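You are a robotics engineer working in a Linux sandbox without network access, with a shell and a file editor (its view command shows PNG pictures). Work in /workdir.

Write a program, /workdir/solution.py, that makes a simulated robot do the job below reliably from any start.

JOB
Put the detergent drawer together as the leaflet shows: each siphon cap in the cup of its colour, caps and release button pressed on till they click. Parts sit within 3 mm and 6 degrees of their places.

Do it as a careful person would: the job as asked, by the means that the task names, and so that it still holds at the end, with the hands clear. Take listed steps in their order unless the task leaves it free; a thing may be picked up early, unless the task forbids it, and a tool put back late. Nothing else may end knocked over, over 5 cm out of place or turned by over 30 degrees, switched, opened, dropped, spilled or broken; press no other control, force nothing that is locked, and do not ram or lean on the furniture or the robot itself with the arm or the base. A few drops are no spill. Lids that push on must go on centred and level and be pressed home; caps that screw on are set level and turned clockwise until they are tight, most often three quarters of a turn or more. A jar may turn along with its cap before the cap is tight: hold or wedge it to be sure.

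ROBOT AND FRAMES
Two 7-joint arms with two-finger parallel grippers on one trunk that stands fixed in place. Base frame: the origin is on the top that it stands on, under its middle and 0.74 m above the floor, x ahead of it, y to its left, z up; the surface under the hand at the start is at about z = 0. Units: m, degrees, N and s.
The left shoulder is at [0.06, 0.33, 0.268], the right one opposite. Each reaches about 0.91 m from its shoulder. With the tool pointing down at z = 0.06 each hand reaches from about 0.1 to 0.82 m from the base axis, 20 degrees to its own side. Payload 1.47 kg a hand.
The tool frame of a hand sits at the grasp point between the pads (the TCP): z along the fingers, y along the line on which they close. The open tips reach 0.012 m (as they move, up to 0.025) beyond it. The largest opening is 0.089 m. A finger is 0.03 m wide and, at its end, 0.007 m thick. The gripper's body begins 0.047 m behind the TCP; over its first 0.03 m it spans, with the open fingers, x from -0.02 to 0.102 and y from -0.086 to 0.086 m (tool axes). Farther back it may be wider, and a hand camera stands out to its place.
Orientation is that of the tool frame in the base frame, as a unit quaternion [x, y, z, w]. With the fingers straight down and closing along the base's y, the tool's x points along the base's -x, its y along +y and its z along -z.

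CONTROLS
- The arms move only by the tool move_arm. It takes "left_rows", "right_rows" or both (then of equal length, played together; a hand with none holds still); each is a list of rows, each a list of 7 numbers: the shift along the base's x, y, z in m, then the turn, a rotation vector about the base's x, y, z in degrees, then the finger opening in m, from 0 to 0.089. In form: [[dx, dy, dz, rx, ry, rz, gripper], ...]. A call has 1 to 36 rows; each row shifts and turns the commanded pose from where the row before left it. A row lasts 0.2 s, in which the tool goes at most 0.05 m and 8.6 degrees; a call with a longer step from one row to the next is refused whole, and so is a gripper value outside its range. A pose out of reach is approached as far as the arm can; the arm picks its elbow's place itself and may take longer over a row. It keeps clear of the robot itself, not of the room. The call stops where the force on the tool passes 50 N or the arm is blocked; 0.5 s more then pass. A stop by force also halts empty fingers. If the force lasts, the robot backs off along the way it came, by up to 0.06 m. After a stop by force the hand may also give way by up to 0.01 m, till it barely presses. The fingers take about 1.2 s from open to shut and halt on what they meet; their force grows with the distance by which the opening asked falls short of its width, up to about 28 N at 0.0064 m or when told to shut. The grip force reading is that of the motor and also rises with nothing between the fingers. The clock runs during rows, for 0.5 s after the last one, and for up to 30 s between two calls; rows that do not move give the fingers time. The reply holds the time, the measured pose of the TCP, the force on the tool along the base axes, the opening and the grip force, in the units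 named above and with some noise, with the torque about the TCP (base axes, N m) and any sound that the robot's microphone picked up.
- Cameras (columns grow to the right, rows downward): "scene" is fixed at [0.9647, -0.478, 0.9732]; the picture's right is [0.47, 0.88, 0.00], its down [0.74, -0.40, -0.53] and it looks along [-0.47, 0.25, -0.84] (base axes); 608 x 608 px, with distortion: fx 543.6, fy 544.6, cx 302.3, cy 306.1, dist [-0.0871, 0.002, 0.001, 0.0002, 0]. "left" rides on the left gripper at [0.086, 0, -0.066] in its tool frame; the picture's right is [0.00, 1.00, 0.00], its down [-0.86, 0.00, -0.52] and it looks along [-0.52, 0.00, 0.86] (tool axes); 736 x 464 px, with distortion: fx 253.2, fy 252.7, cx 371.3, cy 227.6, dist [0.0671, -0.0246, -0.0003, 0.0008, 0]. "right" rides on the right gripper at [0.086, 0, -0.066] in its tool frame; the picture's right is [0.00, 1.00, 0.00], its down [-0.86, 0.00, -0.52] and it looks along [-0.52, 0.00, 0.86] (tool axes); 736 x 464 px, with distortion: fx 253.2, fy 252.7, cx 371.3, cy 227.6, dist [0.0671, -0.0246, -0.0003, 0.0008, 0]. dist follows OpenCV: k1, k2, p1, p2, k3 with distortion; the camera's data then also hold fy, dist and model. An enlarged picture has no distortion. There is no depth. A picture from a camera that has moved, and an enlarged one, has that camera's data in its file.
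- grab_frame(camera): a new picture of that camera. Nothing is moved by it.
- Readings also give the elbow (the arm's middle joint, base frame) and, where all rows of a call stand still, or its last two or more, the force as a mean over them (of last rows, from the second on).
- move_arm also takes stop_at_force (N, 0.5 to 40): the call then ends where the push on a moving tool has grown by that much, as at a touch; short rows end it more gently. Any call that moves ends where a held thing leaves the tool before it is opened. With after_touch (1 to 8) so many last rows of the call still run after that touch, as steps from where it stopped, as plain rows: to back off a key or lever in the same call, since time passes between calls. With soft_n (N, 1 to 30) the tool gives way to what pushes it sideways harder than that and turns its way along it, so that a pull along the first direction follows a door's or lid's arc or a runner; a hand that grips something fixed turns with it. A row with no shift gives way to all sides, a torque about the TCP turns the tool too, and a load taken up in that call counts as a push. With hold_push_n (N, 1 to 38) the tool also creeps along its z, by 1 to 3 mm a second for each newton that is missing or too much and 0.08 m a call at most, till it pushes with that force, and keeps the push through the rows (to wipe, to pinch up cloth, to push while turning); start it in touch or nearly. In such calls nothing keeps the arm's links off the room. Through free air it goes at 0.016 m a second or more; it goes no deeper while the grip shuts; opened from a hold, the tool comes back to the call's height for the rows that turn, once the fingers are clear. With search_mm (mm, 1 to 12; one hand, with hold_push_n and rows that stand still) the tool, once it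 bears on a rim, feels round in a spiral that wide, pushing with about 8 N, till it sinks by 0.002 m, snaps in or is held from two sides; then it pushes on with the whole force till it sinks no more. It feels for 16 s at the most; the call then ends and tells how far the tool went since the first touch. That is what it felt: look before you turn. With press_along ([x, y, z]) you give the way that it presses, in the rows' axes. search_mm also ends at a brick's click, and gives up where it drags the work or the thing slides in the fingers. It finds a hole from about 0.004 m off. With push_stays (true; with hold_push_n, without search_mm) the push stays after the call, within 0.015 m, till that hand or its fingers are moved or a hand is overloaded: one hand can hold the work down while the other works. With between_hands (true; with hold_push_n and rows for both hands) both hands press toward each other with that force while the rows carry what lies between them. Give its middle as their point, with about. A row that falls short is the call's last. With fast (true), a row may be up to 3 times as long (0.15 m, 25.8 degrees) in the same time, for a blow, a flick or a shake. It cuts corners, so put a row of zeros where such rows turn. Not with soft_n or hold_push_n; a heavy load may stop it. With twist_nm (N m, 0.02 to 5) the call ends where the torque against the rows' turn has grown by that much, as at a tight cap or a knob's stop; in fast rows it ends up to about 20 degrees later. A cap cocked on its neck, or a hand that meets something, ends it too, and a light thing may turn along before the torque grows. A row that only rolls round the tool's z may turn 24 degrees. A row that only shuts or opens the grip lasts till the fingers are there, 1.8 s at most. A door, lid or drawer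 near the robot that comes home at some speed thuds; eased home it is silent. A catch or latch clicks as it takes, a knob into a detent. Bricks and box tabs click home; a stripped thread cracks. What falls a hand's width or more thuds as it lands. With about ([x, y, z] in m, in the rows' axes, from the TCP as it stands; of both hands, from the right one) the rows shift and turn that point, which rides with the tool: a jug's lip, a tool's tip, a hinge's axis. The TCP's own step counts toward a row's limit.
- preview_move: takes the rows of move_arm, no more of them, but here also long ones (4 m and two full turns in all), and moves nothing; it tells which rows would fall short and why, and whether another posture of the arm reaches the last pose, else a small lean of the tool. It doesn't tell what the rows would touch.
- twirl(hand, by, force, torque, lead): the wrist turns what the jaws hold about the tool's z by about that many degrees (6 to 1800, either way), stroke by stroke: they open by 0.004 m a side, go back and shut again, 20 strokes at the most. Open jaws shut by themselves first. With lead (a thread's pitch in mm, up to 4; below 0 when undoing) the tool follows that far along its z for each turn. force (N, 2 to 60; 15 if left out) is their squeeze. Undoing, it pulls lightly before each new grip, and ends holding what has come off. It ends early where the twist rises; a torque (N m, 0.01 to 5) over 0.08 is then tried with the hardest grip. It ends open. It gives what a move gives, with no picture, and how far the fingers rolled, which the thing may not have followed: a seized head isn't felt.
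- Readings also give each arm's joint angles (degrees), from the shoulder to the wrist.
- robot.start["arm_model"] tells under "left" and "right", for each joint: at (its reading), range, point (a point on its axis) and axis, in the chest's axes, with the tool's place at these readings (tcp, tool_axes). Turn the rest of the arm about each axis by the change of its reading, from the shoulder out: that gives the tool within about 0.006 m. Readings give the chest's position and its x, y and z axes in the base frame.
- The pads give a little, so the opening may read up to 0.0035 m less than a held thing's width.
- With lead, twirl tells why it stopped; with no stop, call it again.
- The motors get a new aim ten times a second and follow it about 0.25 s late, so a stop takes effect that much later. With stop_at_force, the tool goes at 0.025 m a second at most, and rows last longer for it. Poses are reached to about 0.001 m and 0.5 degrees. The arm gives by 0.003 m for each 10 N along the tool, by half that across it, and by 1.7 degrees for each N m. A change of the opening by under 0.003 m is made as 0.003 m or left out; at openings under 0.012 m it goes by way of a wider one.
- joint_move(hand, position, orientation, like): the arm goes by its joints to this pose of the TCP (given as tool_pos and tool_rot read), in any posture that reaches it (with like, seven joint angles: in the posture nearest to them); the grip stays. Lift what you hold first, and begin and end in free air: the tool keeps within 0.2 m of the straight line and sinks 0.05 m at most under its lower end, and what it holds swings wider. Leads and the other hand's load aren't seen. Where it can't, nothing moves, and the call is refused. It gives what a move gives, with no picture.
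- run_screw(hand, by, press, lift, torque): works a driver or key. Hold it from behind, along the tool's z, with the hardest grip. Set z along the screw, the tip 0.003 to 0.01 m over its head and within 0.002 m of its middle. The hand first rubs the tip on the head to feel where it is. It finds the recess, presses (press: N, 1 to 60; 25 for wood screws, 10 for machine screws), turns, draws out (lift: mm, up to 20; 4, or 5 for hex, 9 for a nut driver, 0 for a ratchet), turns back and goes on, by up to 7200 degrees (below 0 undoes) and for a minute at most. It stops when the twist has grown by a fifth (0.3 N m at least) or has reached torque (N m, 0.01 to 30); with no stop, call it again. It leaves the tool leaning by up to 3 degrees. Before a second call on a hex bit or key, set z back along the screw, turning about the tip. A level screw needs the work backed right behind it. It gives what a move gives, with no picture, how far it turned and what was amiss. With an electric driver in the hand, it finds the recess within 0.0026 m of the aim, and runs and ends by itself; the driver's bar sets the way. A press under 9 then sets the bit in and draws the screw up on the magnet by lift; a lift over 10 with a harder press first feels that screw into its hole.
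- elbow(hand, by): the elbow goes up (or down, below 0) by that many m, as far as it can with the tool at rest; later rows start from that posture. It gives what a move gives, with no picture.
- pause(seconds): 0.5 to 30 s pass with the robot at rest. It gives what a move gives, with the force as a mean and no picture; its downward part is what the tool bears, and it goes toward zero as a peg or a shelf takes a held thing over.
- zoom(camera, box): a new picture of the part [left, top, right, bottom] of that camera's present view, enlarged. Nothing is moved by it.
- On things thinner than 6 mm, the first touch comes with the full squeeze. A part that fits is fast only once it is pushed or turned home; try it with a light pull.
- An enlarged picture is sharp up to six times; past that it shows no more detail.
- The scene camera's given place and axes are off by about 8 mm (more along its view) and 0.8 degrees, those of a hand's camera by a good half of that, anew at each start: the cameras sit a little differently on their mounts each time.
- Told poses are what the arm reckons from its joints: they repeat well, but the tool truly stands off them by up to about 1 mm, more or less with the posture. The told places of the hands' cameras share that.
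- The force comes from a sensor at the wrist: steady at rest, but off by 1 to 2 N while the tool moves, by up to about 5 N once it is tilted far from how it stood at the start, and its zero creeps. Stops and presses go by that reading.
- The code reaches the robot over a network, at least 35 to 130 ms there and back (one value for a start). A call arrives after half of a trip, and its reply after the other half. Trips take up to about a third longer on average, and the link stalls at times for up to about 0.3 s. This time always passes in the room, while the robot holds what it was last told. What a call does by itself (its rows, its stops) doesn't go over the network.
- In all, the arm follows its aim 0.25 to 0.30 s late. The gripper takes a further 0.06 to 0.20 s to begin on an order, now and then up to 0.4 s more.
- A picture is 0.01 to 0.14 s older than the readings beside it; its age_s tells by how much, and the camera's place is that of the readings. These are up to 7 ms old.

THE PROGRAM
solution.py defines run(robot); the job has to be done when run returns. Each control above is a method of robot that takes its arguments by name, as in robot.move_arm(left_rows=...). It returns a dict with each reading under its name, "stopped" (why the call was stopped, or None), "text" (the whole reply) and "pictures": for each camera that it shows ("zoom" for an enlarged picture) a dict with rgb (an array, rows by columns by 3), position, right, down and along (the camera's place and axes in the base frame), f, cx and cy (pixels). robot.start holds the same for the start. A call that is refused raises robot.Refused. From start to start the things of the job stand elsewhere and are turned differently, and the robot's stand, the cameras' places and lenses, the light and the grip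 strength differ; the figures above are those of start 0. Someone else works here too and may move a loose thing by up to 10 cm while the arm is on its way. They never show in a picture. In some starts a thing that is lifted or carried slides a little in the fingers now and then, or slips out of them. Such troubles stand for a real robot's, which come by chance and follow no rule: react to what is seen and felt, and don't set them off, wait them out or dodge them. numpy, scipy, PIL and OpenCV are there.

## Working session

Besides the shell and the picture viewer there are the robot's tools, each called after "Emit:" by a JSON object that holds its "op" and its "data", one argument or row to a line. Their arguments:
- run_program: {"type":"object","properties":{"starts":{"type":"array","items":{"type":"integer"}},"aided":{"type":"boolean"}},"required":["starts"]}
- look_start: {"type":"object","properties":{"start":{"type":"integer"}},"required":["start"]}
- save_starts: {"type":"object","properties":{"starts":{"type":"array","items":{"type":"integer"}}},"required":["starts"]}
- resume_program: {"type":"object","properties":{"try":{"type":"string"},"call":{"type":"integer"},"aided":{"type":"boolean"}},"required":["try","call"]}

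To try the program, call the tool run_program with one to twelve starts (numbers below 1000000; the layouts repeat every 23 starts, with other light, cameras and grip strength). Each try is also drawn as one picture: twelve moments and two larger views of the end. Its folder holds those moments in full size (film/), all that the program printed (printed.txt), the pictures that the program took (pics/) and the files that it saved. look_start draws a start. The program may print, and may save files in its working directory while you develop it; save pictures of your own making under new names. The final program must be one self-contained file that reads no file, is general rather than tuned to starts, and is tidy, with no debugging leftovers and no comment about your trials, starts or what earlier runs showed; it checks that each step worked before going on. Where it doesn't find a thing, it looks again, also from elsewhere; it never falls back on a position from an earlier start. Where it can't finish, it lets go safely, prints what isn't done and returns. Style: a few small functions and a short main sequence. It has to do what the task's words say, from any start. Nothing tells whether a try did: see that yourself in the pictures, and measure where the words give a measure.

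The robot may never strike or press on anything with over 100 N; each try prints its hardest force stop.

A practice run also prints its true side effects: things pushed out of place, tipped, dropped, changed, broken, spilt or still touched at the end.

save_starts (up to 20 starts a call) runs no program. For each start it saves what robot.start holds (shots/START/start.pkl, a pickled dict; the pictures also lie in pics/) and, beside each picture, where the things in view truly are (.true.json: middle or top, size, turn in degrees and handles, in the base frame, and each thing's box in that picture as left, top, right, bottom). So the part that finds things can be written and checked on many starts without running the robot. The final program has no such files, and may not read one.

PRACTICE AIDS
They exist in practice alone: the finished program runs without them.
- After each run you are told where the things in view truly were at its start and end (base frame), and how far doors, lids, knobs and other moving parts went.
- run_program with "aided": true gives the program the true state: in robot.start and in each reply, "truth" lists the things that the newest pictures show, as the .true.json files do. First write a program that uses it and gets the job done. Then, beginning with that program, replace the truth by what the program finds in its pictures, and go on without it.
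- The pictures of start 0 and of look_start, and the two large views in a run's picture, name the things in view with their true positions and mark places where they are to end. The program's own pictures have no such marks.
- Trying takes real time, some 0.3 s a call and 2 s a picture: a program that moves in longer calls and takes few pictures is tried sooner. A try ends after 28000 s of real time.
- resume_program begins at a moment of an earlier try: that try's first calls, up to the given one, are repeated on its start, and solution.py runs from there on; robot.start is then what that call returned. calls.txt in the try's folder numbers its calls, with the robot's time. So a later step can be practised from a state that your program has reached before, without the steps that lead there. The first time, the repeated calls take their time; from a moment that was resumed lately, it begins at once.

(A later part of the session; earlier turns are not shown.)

Emit:
{"op": "run_program", "data": {
  "starts": [332,326,342,343,340,325,329,327,331,337,341,323],
  "aided": true
}}

```text
start 332: the program ran to its end; ended at 141 s after 87 calls; force stops 0; side effects: none; picture: runs/049_start332/film.png
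truly, at the start (base frame, m): detergent drawer middle [0.361, -0.361, 0.023], turned 138.0 degrees; drawer divider middle [0.554, -0.51, 0.036], turned -44.0 degrees; liquid flap middle [0.523, -0.542, 0.035], turned 46.0 degrees; softener cup middle [0.23, -0.446, 0.016], turned -73.0 degrees; bleach cup middle [0.555, -0.668, 0.016], turned -127.0 degrees; cup cover middle [0.188, -0.15, 0.009], turned 48.0 degrees; drawer front middle [0.052, -0.07, 0.029], turned -44.0 degrees; blue siphon cap middle [0.507, -0.39, 0.008], turned 50.0 degrees; green siphon cap middle [0.291, -0.535, 0.008], turned -38.0 degrees; release button middle [0.333, -0.163, 0.009], turned -163.0 degrees; leaflet middle [0.549, -0.142, 0.133], turned -35.0 degrees; slotted block middle [0.538, -0.526, 0.01], turned -44.0 degrees
truly, at the end (base frame, m): detergent drawer middle [0.361, -0.361, 0.023], turned 138.0 degrees; drawer divider middle [0.554, -0.51, 0.036], turned -44.0 degrees; liquid flap middle [0.523, -0.542, 0.035], turned 46.0 degrees; softener cup middle [0.23, -0.446, 0.016], turned -73.0 degrees; bleach cup middle [0.555, -0.668, 0.016], turned -127.0 degrees; cup cover middle [0.188, -0.15, 0.009], turned 48.0 degrees; drawer front middle [0.052, -0.07, 0.029], turned -44.0 degrees; blue siphon cap middle [0.507, -0.39, 0.008], turned 50.0 degrees; green siphon cap middle [0.291, -0.535, 0.008], turned -38.0 degrees; release button middle [0.333, -0.163, 0.009], turned -163.0 degrees; leaflet middle [0.549, -0.142, 0.133], turned -35.0 degrees
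[56] not found: blue cup, green cap
[72] not found: blue cup, green cap
[87] not found: blue cup, green cap; not done: divider, flap, blue cup, green cup, blue cap, green cap, cover, button
clock 140.4 calls 87 pics 48 cpu 29 wall 420

start 326: the program ran to its end; ended at 700 s after 428 calls; force stops 0; side effects: none; picture: runs/049_start326/film.png
truly, at the start (base frame, m): detergent drawer middle [0.269, -0.5, 0.023], turned -11.0 degrees; drawer divider middle [0.654, -0.412, 0.036], turned -34.0 degrees; liquid flap middle [0.629, -0.449, 0.035], turned 56.0 degrees; softener cup middle [0.441, -0.671, 0.016], turned 180.0 degrees; bleach cup middle [0.56, -0.77, 0.016], turned 77.0 degrees; cup cover middle [0.151, -0.226, 0.009], turned -42.0 degrees; drawer front middle [0.001, -0.135, 0.029], turned -61.0 degrees; blue siphon cap middle [0.403, -0.335, 0.008], turned 76.0 degrees; green siphon cap middle [0.518, -0.373, 0.008], turned -73.0 degrees; release button middle [0.202, -0.122, 0.009], turned 136.0 degrees; leaflet middle [0.433, -0.068, 0.133], turned -58.0 degrees
truly, at the end (base frame, m): detergent drawer middle [0.273, -0.502, 0.023], turned -12.0 degrees; drawer divider middle [0.276, -0.503, 0.032], turned -12.0 degrees; liquid flap middle [0.309, -0.541, 0.031], turned -12.0 degrees; softener cup middle [0.236, -0.465, 0.02], turned -12.0 degrees; bleach cup middle [0.306, -0.48, 0.02], turned -12.0 degrees; cup cover middle [0.265, -0.472, 0.045], turned -12.0 degrees; drawer front middle [0.165, -0.48, 0.03], turned -12.0 degrees; blue siphon cap middle [0.212, -0.46, 0.03], turned 176.0 degrees; green siphon cap middle [0.318, -0.482, 0.03], turned -16.0 degrees; release button middle [0.357, -0.489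, 0.039], turned 1.0 degrees
clock 698.6 calls 428 pics 143 cpu 118 wall 2066

start 342: the program ran to its end; ended at 773 s after 472 calls; force stops 0; side effects: none; picture: runs/049_start342/film.png
truly, at the start (base frame, m): detergent drawer middle [0.272, -0.435, 0.023], turned 121.0 degrees; drawer divider middle [0.532, -0.467, 0.036], turned -17.0 degrees; liquid flap middle [0.519, -0.509, 0.035], turned 73.0 degrees; softener cup middle [0.389, -0.347, 0.016], turned 98.0 degrees; bleach cup middle [0.786, -0.532, 0.016], turned 139.0 degrees; cup cover middle [0.169, -0.156, 0.009], turned -31.0 degrees; blue siphon cap middle [0.194, -0.051, 0.008], turned 179.0 degrees; green siphon cap middle [0.389, -0.63, 0.008], turned -131.0 degrees; release button middle [0.178, -0.303, 0.009], turned -118.0 degrees; leaflet middle [0.525, -0.049, 0.133], turned -52.0 degrees; slotted block middle [0.526, -0.488, 0.01], turned -17.0 degrees
truly, at the end (base frame, m): detergent drawer middle [0.273, -0.436, 0.023], turned 120.0 degrees; drawer divider middle [0.272, -0.433, 0.032], turned -60.0 degrees; liquid flap middle [0.277, -0.384, 0.031], turned 120.0 degrees; softener cup middle [0.27, -0.489, 0.02], turned 120.0 degrees; bleach cup middle [0.234, -0.427, 0.02], turned 120.0 degrees; cup cover middle [0.255, -0.462, 0.045], turned 120.0 degrees; drawer front middle [0.328, -0.532, 0.03], turned 120.0 degrees; blue siphon cap middle [0.282, -0.51, 0.03], turned -117.0 degrees; green siphon cap middle [0.228, -0.415, 0.03], turned 146.0 degrees; release button middle [0.207, -0.383, 0.039], turned 86.0 degrees; slotted block middle [0.526, -0.488, 0.01], turned -17.0 degrees
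[137] green cup: it has slipped out of the fingers
[156] green cup: it has slipped out of the fingers
[269] green cap: it has slipped out of the fingers
clock 772.0 calls 472 pics 158 cpu 166 wall 2256

start 343: the program ran to its end; ended at 854 s after 518 calls; force stops 0; side effects: none; picture: runs/049_start343/film.png
truly, at the start (base frame, m): detergent drawer middle [0.255, -0.415, 0.023], turned 115.0 degrees; drawer divider middle [0.606, -0.471, 0.036], turned -55.0 degrees; liquid flap middle [0.57, -0.496, 0.035], turned 35.0 degrees; softener cup middle [0.517, -0.564, 0.016], turned -18.0 degrees; bleach cup middle [0.461, -0.299, 0.016], turned -64.0 degrees; cup cover middle [0.014, -0.216, 0.009], turned -132.0 degrees; drawer front middle [0.271, -0.095, 0.029], turned 171.0 degrees; blue siphon cap middle [0.07, -0.442, 0.008], turned 125.0 degrees; green siphon cap middle [0.505, -0.742, 0.008], turned -43.0 degrees; release button middle [0.172, -0.241, 0.009], turned -8.0 degrees; leaflet middle [0.543, -0.101, 0.133], turned -47.0 degrees; slotted block middle [0.588, -0.484, 0.01], turned -55.0 degrees
truly, at the end (base frame, m): detergent drawer middle [0.259, -0.417, 0.023], turned 114.0 degrees; drawer divider middle [0.257, -0.414, 0.032], turned 114.0 degrees; liquid flap middle [0.267, -0.366, 0.031], turned 114.0 degrees; softener cup middle [0.25, -0.47, 0.02], turned 114.0 degrees; bleach cup middle [0.221, -0.404, 0.02], turned 114.0 degrees; cup cover middle [0.238, -0.443, 0.045], turned 114.0 degrees; drawer front middle [0.304, -0.518, 0.03], turned 115.0 degrees; blue siphon cap middle [0.26, -0.492, 0.03], turned -62.0 degrees; green siphon cap middle [0.216, -0.392, 0.03], turned 40.0 degrees;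 release button middle [0.198, -0.358, 0.039], turned 20.0 degrees; slotted block middle [0.588, -0.484, 0.01], turned -55.0 degrees
[108] blue cup: it has slipped out of the fingers
[332] cover: it has slipped out of the fingers
[384] button: it has slipped out of the fingers
[405] button: it has slipped out of the fingers
clock 853.5 calls 518 pics 168 cpu 186 wall 2501

start 340: the program ran to its end; ended at 657 s after 426 calls; force stops 0; side effects: none; picture: runs/049_start340/film.png
truly, at the start (base frame, m): detergent drawer middle [0.273, -0.307, 0.023], turned 39.0 degrees; drawer divider middle [0.47, -0.398, 0.036], turned -54.0 degrees; liquid flap middle [0.435, -0.424, 0.035], turned 36.0 degrees; softener cup middle [0.658, -0.459, 0.016], turned -77.0 degrees; bleach cup middle [0.365, -0.539, 0.016], turned -86.0 degrees; cup cover middle [0.13, -0.153, 0.009], turned 26.0 degrees; drawer front middle [0.017, -0.128, 0.029], turned -32.0 degrees; blue siphon cap middle [0.247, -0.094, 0.008], turned 138.0 degrees; green siphon cap middle [0.613, -0.604, 0.008], turned -37.0 degrees; release button middle [0.22, 0.061, 0.009], turned -82.0 degrees; leaflet middle [0.514, -0.082, 0.133], turned -47.0 degrees; slotted block middle [0.453, -0.411, 0.01], turned -54.0 degrees
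truly, at the end (base frame, m): detergent drawer middle [0.277, -0.307, 0.023], turned 40.0 degrees; drawer divider middle [0.28, -0.304, 0.032], turned 40.0 degrees; liquid flap middle [0.329, -0.301, 0.031], turned 40.0 degrees; softener cup middle [0.224, -0.313, 0.02], turned 40.0 degrees; bleach cup middle [0.279, -0.266, 0.02], turned 40.0 degrees; cup cover middle [0.247, -0.293, 0.045], turned 40.0 degrees; drawer front middle [0.193, -0.377, 0.03], turned 40.0 degrees; blue siphon cap middle [0.206, -0.328, 0.03], turned 98.0 degrees; green siphon cap middle [0.289, -0.257, 0.03], turned -38.0 degrees; release button middle [0.318, -0.232, 0.039], turned 8.0 degrees; slotted block middle [0.452, -0.411, 0.01], turned -54.0 degrees; leaflet middle [0.514, -0.082, 0.133], turned -47.0 degrees
clock 655.9 calls 426 pics 144 cpu 118 wall 1997

start 325: the program ran to its end; ended at 561 s after 372 calls; force stops 0; side effects: none; picture: runs/049_start325/film.png
truly, at the start (base frame, m): detergent drawer middle [0.286, 0.342, 0.023], turned -102.0 degrees; drawer divider middle [0.163, -0.067, 0.036], turned -172.0 degrees; liquid flap middle [0.157, -0.023, 0.035], turned -82.0 degrees; softener cup middle [0.055, 0.177, 0.016], turned 107.0 degrees; bleach cup middle [0.344, 0.12, 0.016], turned -141.0 degrees; cup cover middle [0.39, 0.493, 0.009], turned -47.0 degrees; drawer front middle [0.574, 0.352, 0.029], turned -55.0 degrees; blue siphon cap middle [0.494, 0.383, 0.008], turned -13.0 degrees; green siphon cap middle [0.146, 0.124, 0.008], turned -178.0 degrees; release button middle [0.52, 0.449, 0.009], turned -49.0 degrees; leaflet middle [0.6, 0.158, 0.133], turned -138.0 degrees; slotted block middle [0.16, -0.045, 0.01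], turned -172.0 degrees
truly, at the end (base frame, m): detergent drawer middle [0.29, 0.341, 0.023], turned -101.0 degrees; drawer divider middle [0.289, 0.338, 0.032], turned -101.0 degrees; liquid flap middle [0.253, 0.304, 0.031], turned -101.0 degrees; softener cup middle [0.327, 0.379, 0.02], turned -101.0 degrees; bleach cup middle [0.314, 0.308, 0.02], turned -101.0 degrees; cup cover middle [0.322, 0.348, 0.045], turned -101.0 degrees; drawer front middle [0.311, 0.449, 0.03], turned -101.0 degrees; blue siphon cap middle [0.332, 0.402, 0.03], turned 92.0 degrees; green siphon cap middle [0.312, 0.295, 0.03], turned -71.0 degrees; release button middle [0.305, 0.257, 0.039], turned -87.0 degrees; leaflet middle [0.6, 0.158, 0.133], turned -138.0 degrees; cordless toothbrush middle [-0.451, -0.568, 0.143], turned -135.0 degrees
[292] button: it is not where it was
clock 560.1 calls 372 pics 136 cpu 104 wall 1704

start 329: the program ran to its end; ended at 597 s after 413 calls; force stops 0; side effects: none; picture: runs/049_start329/film.png
truly, at the start (base frame, m): detergent drawer middle [0.274, 0.41, 0.023], turned 22.0 degrees; drawer divider middle [0.249, 0.085, 0.036], turned -107.0 degrees; liquid flap middle [0.207, 0.097, 0.035], turned -17.0 degrees; softener cup middle [0.076, 0.137, 0.016], turned 27.0 degrees; bleach cup middle [0.377, 0.303, 0.016], turned 132.0 degrees; cup cover middle [0.51, 0.346, 0.009], turned 53.0 degrees; drawer front middle [0.523, 0.518, 0.029], turned 94.0 degrees; blue siphon cap middle [0.407, 0.188, 0.008], turned 113.0 degrees; green siphon cap middle [0.191, 0.207, 0.008], turned 101.0 degrees; release button middle [0.43, 0.391, 0.009], turned -149.0 degrees; leaflet middle [0.549, 0.098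, 0.133], turned -136.0 degrees; slotted block middle [0.228, 0.091, 0.01], turned -107.0 degrees
truly, at the end (base frame, m): detergent drawer middle [0.277, 0.411, 0.023], turned 22.0 degrees; drawer divider middle [0.28, 0.413, 0.032], turned 22.0 degrees; liquid flap middle [0.328, 0.4, 0.031], turned 22.0 degrees; softener cup middle [0.224, 0.422, 0.02], turned 22.0 degrees; bleach cup middle [0.292, 0.449, 0.02], turned 22.0 degrees; cup cover middle [0.252, 0.433, 0.045], turned 22.0 degrees; drawer front middle [0.174, 0.371, 0.03], turned 22.0 degrees; blue siphon cap middle [0.202, 0.413, 0.03], turned -106.0 degrees; green siphon cap middle [0.304, 0.454, 0.03], turned 84.0 degrees; release button middle [0.339, 0.47, 0.039], turned 68.0 degrees; slotted block middle [0.228, 0.091, 0.01], turned -107.0 degrees; leaflet middle [0.549, 0.098, 0.133], turned -136.0 degrees
clock 596.8 calls 413 pics 141 cpu 96 wall 1824

start 327: the program ran to its end; ended at 625 s after 406 calls; force stops 0; side effects: none; picture: runs/049_start327/film.png
truly, at the start (base frame, m): detergent drawer middle [0.323, -0.374, 0.023], turned -121.0 degrees; drawer divider middle [0.619, -0.425, 0.036], turned -50.0 degrees; liquid flap middle [0.586, -0.453, 0.035], turned 40.0 degrees; softener cup middle [0.346, -0.627, 0.016], turned -52.0 degrees; bleach cup middle [0.493, -0.605, 0.016], turned -120.0 degrees; cup cover middle [0.357, -0.15, 0.009], turned -59.0 degrees; drawer front middle [0.14, -0.09, 0.029], turned -159.0 degrees; blue siphon cap middle [0.151, -0.23, 0.008], turned 11.0 degrees; green siphon cap middle [0.493, -0.7, 0.008], turned 34.0 degrees; release button middle [0.221, -0.283, 0.009], turned -60.0 degrees; leaflet middle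 [0.564, -0.071, 0.133], turned -45.0 degrees; slotted block middle [0.603, -0.439, 0.01], turned -50.0 degrees
truly, at the end (base frame, m): detergent drawer middle [0.327, -0.375, 0.023], turned -121.0 degrees; drawer divider middle [0.324, -0.378, 0.032], turned -121.0 degrees; liquid flap middle [0.278, -0.397, 0.031], turned 59.0 degrees; softener cup middle [0.375, -0.353, 0.02], turned -121.0 degrees; bleach cup middle [0.338, -0.414, 0.02], turned -121.0 degrees; cup cover middle [0.359, -0.379, 0.045], turned -120.0 degrees; drawer front middle [0.383, -0.28, 0.03], turned -121.0 degrees; blue siphon cap middle [0.387, -0.332, 0.03], turned -132.0 degrees; green siphon cap middle [0.331, -0.425, 0.03], turned 76.0 degrees; release button middle [0.313, -0.459, 0.039], turned -135.0 degrees; leaflet middle [0.564, -0.071, 0.133], turned -45.0 degrees; slotted block middle [0.602, -0.439, 0.01], turned -49.0 degrees
[272] cover: it has slipped out of the fingers
clock 625.4 calls 406 pics 146 cpu 125 wall 1863

start 331: the program ran to its end; ended at 616 s after 410 calls; force stops 0; side effects: none; picture: runs/049_start331/film.png
truly, at the start (base frame, m): detergent drawer middle [0.332, -0.294, 0.023], turned -43.0 degrees; drawer divider middle [0.637, -0.346, 0.036], turned -45.0 degrees; liquid flap middle [0.606, -0.377, 0.035], turned 45.0 degrees; softener cup middle [0.481, -0.438, 0.016], turned -12.0 degrees; bleach cup middle [0.258, -0.417, 0.016], turned -69.0 degrees; cup cover middle [0.132, -0.193, 0.009], turned -35.0 degrees; drawer front middle [0.155, 0.048, 0.029], turned 53.0 degrees; blue siphon cap middle [0.459, -0.247, 0.008], turned -135.0 degrees; green siphon cap middle [0.342, -0.603, 0.008], turned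 89.0 degrees; release button middle [0.201, -0.055, 0.009], turned 42.0 degrees; leaflet middle [0.489, -0.019, 0.133], turned -47.0 degrees
truly, at the end (base frame, m): detergent drawer middle [0.335, -0.294, 0.023], turned -44.0 degrees; drawer divider middle [0.337, -0.295, 0.032], turned -44.0 degrees; liquid flap middle [0.345, -0.345, 0.031], turned 137.0 degrees; softener cup middle [0.323, -0.242, 0.02], turned -44.0 degrees; bleach cup middle [0.376, -0.291, 0.02], turned -44.0 degrees; cup cover middle [0.345, -0.262, 0.045], turned -43.0 degrees; drawer front middle [0.255, -0.218, 0.03], turned -44.0 degrees; blue siphon cap middle [0.306, -0.225, 0.03], turned -140.0 degrees; green siphon cap middle [0.385, -0.3, 0.03], turned -99.0 degrees; release button middle [0.414, -0.326, 0.039], turned -83.0 degrees; leaflet middle [0.489, -0.019, 0.133], turned -47.0 degrees; slotted block middle [0.621, -0.361, 0.01], turned -45.0 degrees
[147] blue cap: it is not where it was
[376] front: it has slipped out of the fingers
clock 615.5 calls 410 pics 151 cpu 111 wall 1815

start 337: the program ran to its end; ended at 714 s after 432 calls; force stops 0; side effects: none; picture: runs/049_start337/film.png
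truly, at the start (base frame, m): detergent drawer middle [0.302, 0.234, 0.023], turned -167.0 degrees; drawer divider middle [0.174, 0.022, 0.036], turned -139.0 degrees; liquid flap middle [0.145, 0.055, 0.035], turned -49.0 degrees; softener cup middle [0.208, 0.404, 0.016], turned 77.0 degrees; bleach cup middle [0.065, -0.123, 0.016], turned 99.0 degrees; cup cover middle [0.307, 0.508, 0.009], turned 100.0 degrees; drawer front middle [0.506, 0.526, 0.029], turned -176.0 degrees; blue siphon cap middle [0.405, 0.472, 0.008], turned -139.0 degrees; green siphon cap middle [-0.001, 0.15, 0.008], turned -169.0 degrees; release button middle [0.498, 0.333, 0.009], turned 52.0 degrees; leaflet middle [0.518, 0.098, 0.133], turned -138.0 degrees; slotted block middle [0.159, 0.039, 0.01], turned -139.0 degrees
truly, at the end (base frame, m): detergent drawer middle [0.306, 0.232, 0.023], turned -167.0 degrees; drawer divider middle [0.302, 0.231, 0.032], turned -167.0 degrees; liquid flap middle [0.257, 0.251, 0.031], turned 13.0 degrees; softener cup middle [0.356, 0.214, 0.02], turned -167.0 degrees; bleach cup middle [0.286, 0.197, 0.02], turned -167.0 degrees; cup cover middle [0.326, 0.207, 0.045], turned -167.0 degrees; drawer front middle [0.413, 0.257, 0.03], turned -167.0 degrees; blue siphon cap middle [0.379, 0.219, 0.03], turned -49.0 degrees; green siphon cap middle [0.273, 0.194, 0.03], turned -79.0 degrees; release button middle [0.235, 0.184, 0.039], turned -60.0 degrees; leaflet middle [0.518, 0.098, 0.133], turned -138.0 degrees; cordless toothbrush middle [-0.451, -0.497, 0.143], turned -135.0 degrees; slotted block middle [0.159, 0.039, 0.01], turned -139.0 degrees; cordless flosser middle [-0.514, -0.56, 0.141], turned -135.0 degrees
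[336] button: it is not where it was
clock 713.7 calls 432 pics 149 cpu 137 wall 2145

start 341: the program ran to its end; ended at 914 s after 515 calls; force stops 0; side effects: none; picture: runs/049_start341/film.png
truly, at the start (base frame, m): detergent drawer middle [0.393, 0.213, 0.023], turned 56.0 degrees; drawer divider middle [0.243, 0.011, 0.036], turned -122.0 degrees; liquid flap middle [0.205, 0.034, 0.035], turned -32.0 degrees; softener cup middle [0.113, 0.092, 0.016], turned 23.0 degrees; bleach cup middle [0.208, 0.262, 0.016], turned -108.0 degrees; cup cover middle [0.385, 0.583, 0.009], turned -161.0 degrees; drawer front middle [0.7, 0.558, 0.029], turned -123.0 degrees; blue siphon cap middle [0.605, 0.352, 0.008], turned -29.0 degrees; green siphon cap middle [0.1, -0.063, 0.008], turned -46.0 degrees; release button middle [0.688, 0.412, 0.009], turned -147.0 degrees; leaflet middle [0.505, 0.024, 0.133], turned -134.0 degrees; slotted block middle [0.224, 0.022, 0.01], turned -122.0 degrees
truly, at the end (base frame, m): detergent drawer middle [0.395, 0.211, 0.023], turned 57.0 degrees; drawer divider middle [0.397, 0.214, 0.032], turned 57.0 degrees; liquid flap middle [0.444, 0.231, 0.031], turned 57.0 degrees; softener cup middle [0.345, 0.19, 0.02], turned 57.0 degrees; bleach cup middle [0.385, 0.249, 0.02], turned 57.0 degrees; cup cover middle [0.362, 0.215, 0.045], turned 57.0 degrees; drawer front middle [0.334, 0.118, 0.03], turned 57.0 degrees; blue siphon cap middle [0.332, 0.17, 0.03], turned 104.0 degrees; green siphon cap middle [0.392, 0.26, 0.03], turned -21.0 degrees; release button middle [0.412, 0.294, 0.039], turned 50.0 degrees; slotted block middle [0.223, 0.023, 0.01], turned -121.0 degrees; leaflet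 middle [0.505, 0.024, 0.133], turned -134.0 degrees; cordless toothbrush middle [-0.38, -0.497, 0.143], turned -135.0 degrees; cordless flosser middle [-0.444, -0.56, 0.141], turned -135.0 degrees
[54] divider: it has slipped out of the fingers
[95] flap: the hand met something on its way down
[110] flap: the hand met something on its way down
[196] blue cup: it has slipped out of the fingers
[237] green cup: it has slipped out of the fingers
clock 914.2 calls 515 pics 187 cpu 265 wall 2671

start 323: the program ran to its end; ended at 744 s after 450 calls; force stops 0; side effects: none; picture: runs/049_start323/film.png
truly, at the start (base frame, m): detergent drawer middle [0.332, 0.354, 0.023], turned 135.0 degrees; drawer divider middle [0.25, 0.097, 0.036], turned -133.0 degrees; liquid flap middle [0.218, 0.127, 0.035], turned -43.0 degrees; softener cup middle [0.276, -0.012, 0.016], turned 54.0 degrees; bleach cup middle [0.407, 0.178, 0.016], turned -135.0 degrees; cup cover middle [0.467, 0.538, 0.009], turned 42.0 degrees; drawer front middle [0.539, 0.44, 0.029], turned -46.0 degrees; blue siphon cap middle [0.292, 0.221, 0.008], turned 167.0 degrees; release button middle [0.438, 0.234, 0.009], turned -33.0 degrees; slotted block middle [0.234, 0.112, 0.01], turned -133.0 degrees; leaflet middle [0.633, 0.183, 0.133], turned -132.0 degrees
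truly, at the end (base frame, m): detergent drawer middle [0.334, 0.354, 0.023], turned 134.0 degrees; drawer divider middle [0.332, 0.357, 0.032], turned -46.0 degrees; liquid flap middle [0.325, 0.406, 0.031], turned 134.0 degrees; softener cup middle [0.344, 0.302, 0.02], turned 134.0 degrees; bleach cup middle [0.294, 0.354, 0.02], turned 134.0 degrees; cup cover middle [0.322, 0.324, 0.045], turned 134.0 degrees; drawer front middle [0.411, 0.275, 0.03], turned 134.0 degrees; blue siphon cap middle [0.361, 0.285, 0.03], turned -50.0 degrees; green siphon cap middle [0.285, 0.363, 0.03], turned -86.0 degrees; release button middle [0.256, 0.39, 0.039], turned 163.0 degrees; leaflet middle [0.633, 0.183, 0.133], turned -132.0 degrees; slotted block middle [0.233, 0.113, 0.01], turned -134.0 degrees
[73] flap: it has slipped out of the fingers
[346] button: it has slipped out of the fingers
clock 743.8 calls 450 pics 156 cpu 163 wall 2233
```

```bash
cd /workdir; ls; wc -l src/*; W=170 tmp/lg 049_start332 | head -120
```

```text
__pycache__
build.sh
dev.py
pics
runs
shots
sol.py
sol_clean_042.py
solution.py
src
src_bak_027
src_bak_029
src_bak_031
src_bak_035
src_bak_040
start0
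tmp
   360 src/a_base.py
   355 src/b_robot.py
   428 src/c_vision.py
   338 src/d_scene.py
   268 src/e_plan.py
   286 src/f_job.py
   142 src/tail.py
  2177 total
[0 0 1] SURVEY
[1 2 4] mv l n5 d[0. 0. 153.1] o89.0 -> p [387.1 -57. 449.5] F [-0.3 -0.2 -0.4] w88.8 g0.0 
[4 4 11] mv l n5 d[0. 0. 0.] r[0. 0. 115.] o89.0 -> p [387.5 -57.3 450.] F [-0.4 0.2 0.1] w88.8 g0.0 
[7 6 17] mv l n5 d[0. 0. 0.] r[0. 0. 115.] o89.0 -> p [387.2 -57.4 450.8] F [-0.2 -0.2 0.3] w88.8 g0.0 
[10 6 25] FENCE
[10 6 25] -> [488.9 -222. 0.] -35.58233648731397
[10 6 26] PARK
[11 15 48] joint_move l dq1.2 q[50 -12 -7 76 21 92 100] -> p [316.6 -22.8 606.1] F [-0.2 -0.1 0.] w88.8 g0.1 
[12 17 54] joint_move l dq3.9 q[90 -39 20 88 8 98 89] -> p [-121.4 99.5 623.2] F [-0.2 0. -0.2] w88.8 g0.1 
[13 19 59] joint_move l dq2.8 q[101 -31 34 114 17 92 72] -> p [-242.7 155.8 380.4] F [0.2 -0.4 -0.2] w88.8 g0.1 
[13 19 59] CALIBRATE
[13 19 60] FACE [198.9 -150.7 18.] 260
[14 22 67] joint_move r dq1.5 q[16 -58 24 148 20 88 -17] -> p [199.2 -147.8 277.7] F [0.2 0. 0.2] w88.8 g0.1 
[14 22 67] IDENTIFY ['drawer'] [198.9 -150.7 18.]
[15 22 71] rec drawer nothing
[15 22 71] IDENTIFY ['drawer'] [362.5 -362.8 18.]
[16 22 73] rec drawer q0.90 e1778 c[354.8 -367.3 23.] yaw138.4 z[0.01, -0.0, 1.0] ERR[-6.2 -6.3 -0.] yaw138.0 tilt0
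[16 22 73] FACE [354.8 -367.3 23.] 170 135.1
[17 27 81] joint_move r dq1.6 q[3 -33 -9 153 -6 60 -137] -> p [355.1 -365.1 192.3] F [0.1 0.1 0.2] w88.8 g0.0 
[18 27 84] fit drawer q0.91 e1357 c[364. -367.4 23.8] yaw138.4 z[0.0, 0.01, 1.0] d[9.1 -0.1 0.8] r[-0.5 -0.2 -0.] ERR[3. -6.4 0.8] yaw138.0 tilt0
[18 27 84] fit drawer q0.91 e1359 c[364. -367.4 23.8] yaw138.4 z[0.0, 0.01, 1.0] d[9.1 -0.1 0.8] r[-0.5 -0.2 -0.] ERR[3. -6.4 0.8] yaw138.0 tilt0
[18 27 84] fit drawer q0.91 e1357 c[364. -367.4 23.8] yaw138.4 z[0.0, 0.01, 1.0] d[9.1 -0.1 0.8] r[-0.5 -0.2 -0.] ERR[3. -6.4 0.8] yaw138.0 tilt0
[18 27 84] FACE [354.8 -367.3 23.] 170 225.1
[19 34 98] joint_move r dq1.4 q[-8 -33 1 152 1 60 127] -> p [355.7 -364.9 192.6] F [0.2 0. 0.] w88.8 g0.1 
[20 34 101] fit drawer q0.93 e1754 c[364.3 -359.3 23.3] yaw138.4 z[-0.0, 0.0, 1.0] d[9.4 8.1 0.3] r[-0.3 -0.6 0.] ERR[3.3 1.7 0.3] yaw138.0 tilt0
[20 34 101] FACE [354.8 -367.3 23.] 170 315.1
[21 37 108] joint_move r dq1.3 q[-6 -33 -1 152 0 60 39] -> p [355.3 -364.7 193.5] F [0.1 -0.1 -0.1] w88.8 g0.1 
[22 37 111] fit drawer q0.94 e1453 c[356.1 -359.4 23.9] yaw138.4 z[-0.0, -0.01, 1.0] d[1.3 8. 0.9] r[0.2 -0.4 -0.] ERR[-4.9 1.6 0.9] yaw138.0 tilt0
[22 37 111] FACE [354.8 -367.3 23.] 170 405.1
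[23 40 120] joint_move r dq1.3 q[-5 -33 -2 153 -1 60 -51] -> p [355.2 -364.5 193.1] F [0.1 -0.1 0.] w88.8 g0.0 
[24 40 123] fit drawer q0.96 e1911 c[356.2 -367.1 23.4] yaw138.4 z[0.0, -0.0, 1.0] d[1.4 0.2 0.4] r[-0. -0.1 0.] ERR[-4.8 -6.1 0.4] yaw138.0 tilt0
[24 40 123] mount [-1.02, -4.46, -2.3] [0.15, 0.22, 0.15] [357.5 -361. 0.]
[24 40 123] MEASURE_LEAFLET
[24 40 123] FACE [465.7 -254.5 0.] 300
[25 43 128] joint_move r dq1.5 q[9 -13 2 118 0 74 -79] -> p [466.2 -251.3 299.6] F [0.1 -0.3 -0.1] w88.8 g0.1 
[26 43 131] fit leaflet q0.95 e443 c[539.5 -163.5 131.5] yaw-34.9 z[0.29, 0.41, 0.86] d[5.7 -4.2 -0.1] r[-0.2 0. 0.7] ERR[-9.5 -21.5 -1.5] yaw-35.0 tilt0
[26 43 131] FENCE
[26 43 131] -> [495.3 -227.3 0.2] -34.894380882842974
[26 43 131] FACE [200.4 -151.4 18.] 260
[27 46 136] joint_move r dq0.8 q[51 -51 1 149 0 82 -38] -> p [201.1 -147.9 277.1] F [-0.4 0.2 -0.4] w88.8 g0.1 
[27 46 137] IDENTIFY ['divider', 'cover', 'front'] [200.4 -151.4 18.]
[28 46 141] rec divider q0.48 e-22 c[170.5 -173.5 1.9] yaw48.2 z[0.75, -0.67, -0.0] ERR[-383.5 336.5 -34.1] yaw-44.0 tilt0
[28 46 141] rec cover q0.90 e559 c[187. -152.9 9.8] yaw48.3 z[-0.0, -0.0, 1.0] ERR[-1. -2.9 0.8] yaw48.0 tilt0
[28 46 142] rec front q0.46 e-44 c[188.5 -153.7 12.3] yaw-41.4 z[0.75, -0.67, 0.01] ERR[136.5 -83.7 -16.7] yaw-44.0 tilt0
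[28 46 142] FACE [558.2 -520.4 18.] 260
[29 50 153] joint_move r dq1.6 q[-19 11 -2 95 0 74 24] -> p [558.8 -519.5 276.8] F [0.2 0.1 -0.1] w88.8 g0.0 
[29 50 153] IDENTIFY ['divider', 'front'] [558.2 -520.4 18.]
[30 50 157] rec divider q0.99 e403 c[552.8 -512.4 35.9] yaw135.8 z[0.0, 0.0, 1.0] ERR[-1.2 -2.4 -0.1] yaw-44.0 tilt0
[30 50 157] rec front nothing
[30 50 157] FACE [-0. -85.3 18.] 260
[31 54 166] joint_move r dq1.3 q[14 -8 11 114 11 81 44] -> p [409.5 -119.3 289.4] F [0. 0.1 -0.1] w88.8 g0.0 
[32 56 175] joint_move r dq1.4 q[48 -28 23 134 22 88 63] -> p [77.2 -39.4 261.] F [-0.3 -0.1 -0.3] w88.8 g0.1 
[32 56 175] IDENTIFY ['front'] [-0. -85.3 18.]
[33 56 179] rec front q0.87 e364 c[51. -72.9 28.6] yaw-44.4 z[0.01, -0.01, 1.0] ERR[-1. -2.9 -0.4] yaw-44.0 tilt0
[33 56 179] FACE [522.6 -545.8 18.] 260
[34 60 187] joint_move r dq1.0 q[12 -10 11 118 11 80 64] -> p [404.6 -135.1 285.4] F [0.4 0. 0.1] w88.8 g0.0 
[35 62 193] joint_move r dq0.8 q[-24 6 0 101 0 72 65] -> p [523.9 -541.9 278.2] F [0.1 -0.1 -0.2] w88.8 g0.1 
[35 62 193] IDENTIFY ['flap'] [522.6 -545.8 18.]
[36 62 195] rec flap q0.89 e102 c[522. -544. 34.6] yaw135.7 z[-0.0, 0.0, 1.0] ERR[-1. -2. -0.4] yaw46.0 tilt0
[36 62 195] IDENTIFY ['blue cup', 'blue cap'] [503.9 -393.8 18.]
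[37 62 198] rec blue cup nothing
[37 62 198] rec blue cap q0.93 e122 c[506.2 -392.6 8.4] yaw49.9 z[-0.65, -0.76, 0.0] ERR[-0.8 -2.6 0.4] yaw50.0 tilt90
[37 62 198] FACE [550.8 -666.1 18.] 260
[38 66 203] joint_move r dq1.4 q[-33 24 -1 77 1 79 56] -> p [551.9 -662.2 278.3] F [-0.1 0. 0.] w88.8 g0.1 
[38 66 204] IDENTIFY ['green cup', 'green cap'] [550.8 -666.1 18.]
[39 66 208] rec green cup q1.00 e460 c[554.4 -670. 15.6] yaw-126.6 z[-0.0, 0.0, 1.0] ERR[-0.6 -2. -0.4] yaw-127.0 tilt0
[39 66 208] rec green cap q0.69 e52 c[548.2 -686.2 8.1] yaw-38.6 z[0.8, -0.6, -0.0] ERR[257.2 -151.2 0.1] yaw-38.0 tilt90
[39 66 208] FACE [334.7 -167.7 18.] 260
[40 71 218] joint_move r dq0.5 q[31 -31 0 137 0 74 31] -> p [335.4 -166.4 277.8] F [0. 0. -0.2] w88.8 g0.0 
[40 71 219] IDENTIFY ['button'] [334.7 -167.7 18.]
[41 71 221] rec button q0.98 e112 c[332.4 -165.5 9.6] yaw-160.8 z[0.96, 0.29, 0.0] ERR[-0.6 -2.5 0.6] yaw-163.0 tilt90
[41 71 221] LOOK_ROUND blue cup 0
[41 71 221] FACE [310. -165. 0.] 330 0.1
[42 73 224] joint_move r dq1.9 q[32 -35 2 131 1 83 33] -> p [311. -163.3 330.4] F [0. -0.2 -0.4] w88.8 g0.0 
[43 73 227] FACE [310. -165. 0.] 330 180.1
[44 77 236] joint_move r dq0.7 q[65 -38 -22 131 -14 86 -131] -> p [310.4 -163.1 330.5] F [0. -0.2 -0.2] w88.8 g0.0 
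[46 77 241] LOOK_ROUND blue cup 1
[46 77 241] FACE [310. -165. 0.] 330 240.0
[47 80 246] joint_move r dq1.0 q[79 -40 -4 139 -22 87 -147] -> p [213.6 -105.8 310.1] F [0. -0.6 0.] w88.8 g0.0 
[48 80 248] FACE [310. -165. 0.] 330 105.8
[49 84 256] joint_move r dq0.5 q[34 -35 0 131 0 83 -56] -> p [310.5 -161.4 330.1] F [-0.2 -0.2 0.] w88.8 g0.0 
[51 84 262] LOOK_ROUND blue cup 2
[51 84 262] FACE [180.3 -240.3 0.] 330 210.1
[52 88 269] joint_move r dq0.9 q[74 -70 -14 144 -14 105 -160] -> p [181. -237.8 330.] F [-0.4 -0.3 0.1] w88.8 g0.0 
[53 88 272] FACE [165.1 -126.3 0.] 330 165.0
[54 90 276] joint_move r dq1.0 q[63 -49 0 139 0 90 -117] -> p [166. -122.4 330.2] F [-0.1 -0.4 0.] w88.8 g0.1 
[56 90 282] PRINT not found: blue cup, green cap
[56 90 282] LOOK_ROUND blue cup 0
[56 90 282] FACE [310. -165. 0.] 330 179.8
[57 93 286] joint_move r dq1.2 q[58 -36 -18 130 -10 85 -135] -> p [311.9 -161.7 330.3] F [0. -0.4 -0.4] w88.8 g0.1 
[58 93 289] FACE [310. -165. 0.] 330 0.0
[59 98 298] joint_move r dq1.1 q[32 -35 1 131 1 83 33] -> p [310.8 -162.1 329.5] F [-0.2 -0.2 -0.1] w88.8 g0.1 
[61 98 304] LOOK_ROUND blue cup 1
[61 98 304] FACE [310. -165. 0.] 330 60.1
[62 101 309] joint_move r dq0.7 q[33 -35 1 131 0 83 -12] -> p [310.1 -162.5 329.8] F [-0.1 -0.1 -0.1] w88.8 g0.1 
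[63 101 312] FACE [310. -165. 0.] 330 284.9
[64 105 319] joint_move r dq0.8 q[0 -39 23 131 14 86 108] -> p [310. -162.5 329.5] F [0.1 -0.1 0.1] w88.8 g0.1 
[66 105 324] LOOK_ROUND blue cup 2
[66 105 324] FACE [439.8 -89.9 0.] 330 30.1
[67 108 330] joint_move r dq1.2 q[36 -22 16 127 -11 83 56] -> p [300.1 -98.6 292.3] F [-0.5 -0.6 -0.3] w88.8 g0.0 
[68 110 334] joint_move r dq2.8 q[72 -6 9 124 -37 80 4] -> p [256.7 19.4 252.3] F [0.3 -0.7 0.3] w88.8 g0.1 
[69 110 337] FACE [447.4 -104.8 0.] 330 383.7
[70 114 343] joint_move r dq0.6 q[30 -6 1 107 0 79 -15] -> p [447.6 -102.2 329.] F [-0.2 0. 0.] w88.8 g0.1 
[72 114 347] PRINT not found: blue cup, green cap
[72 114 348] LOOK_ROUND blue cup 0
[72 114 348] FACE [310. -165. 0.] 330 44.9
[73 117 354] joint_move r dq0.9 q[32 -35 1 131 1 83 -12] -> p [311. -162.4 330.4] F [0. -0.2 0.1] w88.8 g0.0 
[74 117 357] FACE [310. -165. 0.] 330 224.9
[75 123 367] joint_move r dq1.2 q[-10 -42 30 130 19 88 147] -> p [310.6 -163.4 329.4] F [-0.1 -0.2 -0.1] w88.8 g0.0 
[77 123 372] LOOK_ROUND blue cup 1
[77 123 372] FACE [310. -165. 0.] 330 -75.2
[78 126 377] joint_move r dq0.7 q[2 -39 22 131 14 86 109] -> p [310.3 -162.4 329.7] F [0.1 0.1 0.1] w88.8 g0.0 
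[79 126 380] FACE [310. -165. 0.] 330 149.9
[80 132 391] joint_move r dq0.7 q[34 -35 0 131 0 83 -101] -> p [310.6 -162.7 330.5] F [0. -0.1 0.] w88.8 g0.1 
[82 132 396] LOOK_ROUND blue cup 2
[82 132 396] FACE [271.5 -310. 0.] 330 255.1
[83 137 407] joint_move r dq0.4 q[-32 -59 20 140 18 97 70] -> p [272.6 -307.3 330.2] F [-0.1 -0.1 0.1] w88.8 g0.1 
[84 137 410] FACE [180.1 -239.9 0.] 330 210.0
[85 140 415] joint_move r dq2.1 q[-1 -71 15 144 15 105 142] -> p [180.9 -237.7 329.9] F [0.2 -0.1 0.1] w88.8 g0.1 
[87 140 420] PRINT not found: blue cup, green cap; not done: divider, flap, blue cup, green cup, blue cap, green cap, cover, button, front
```

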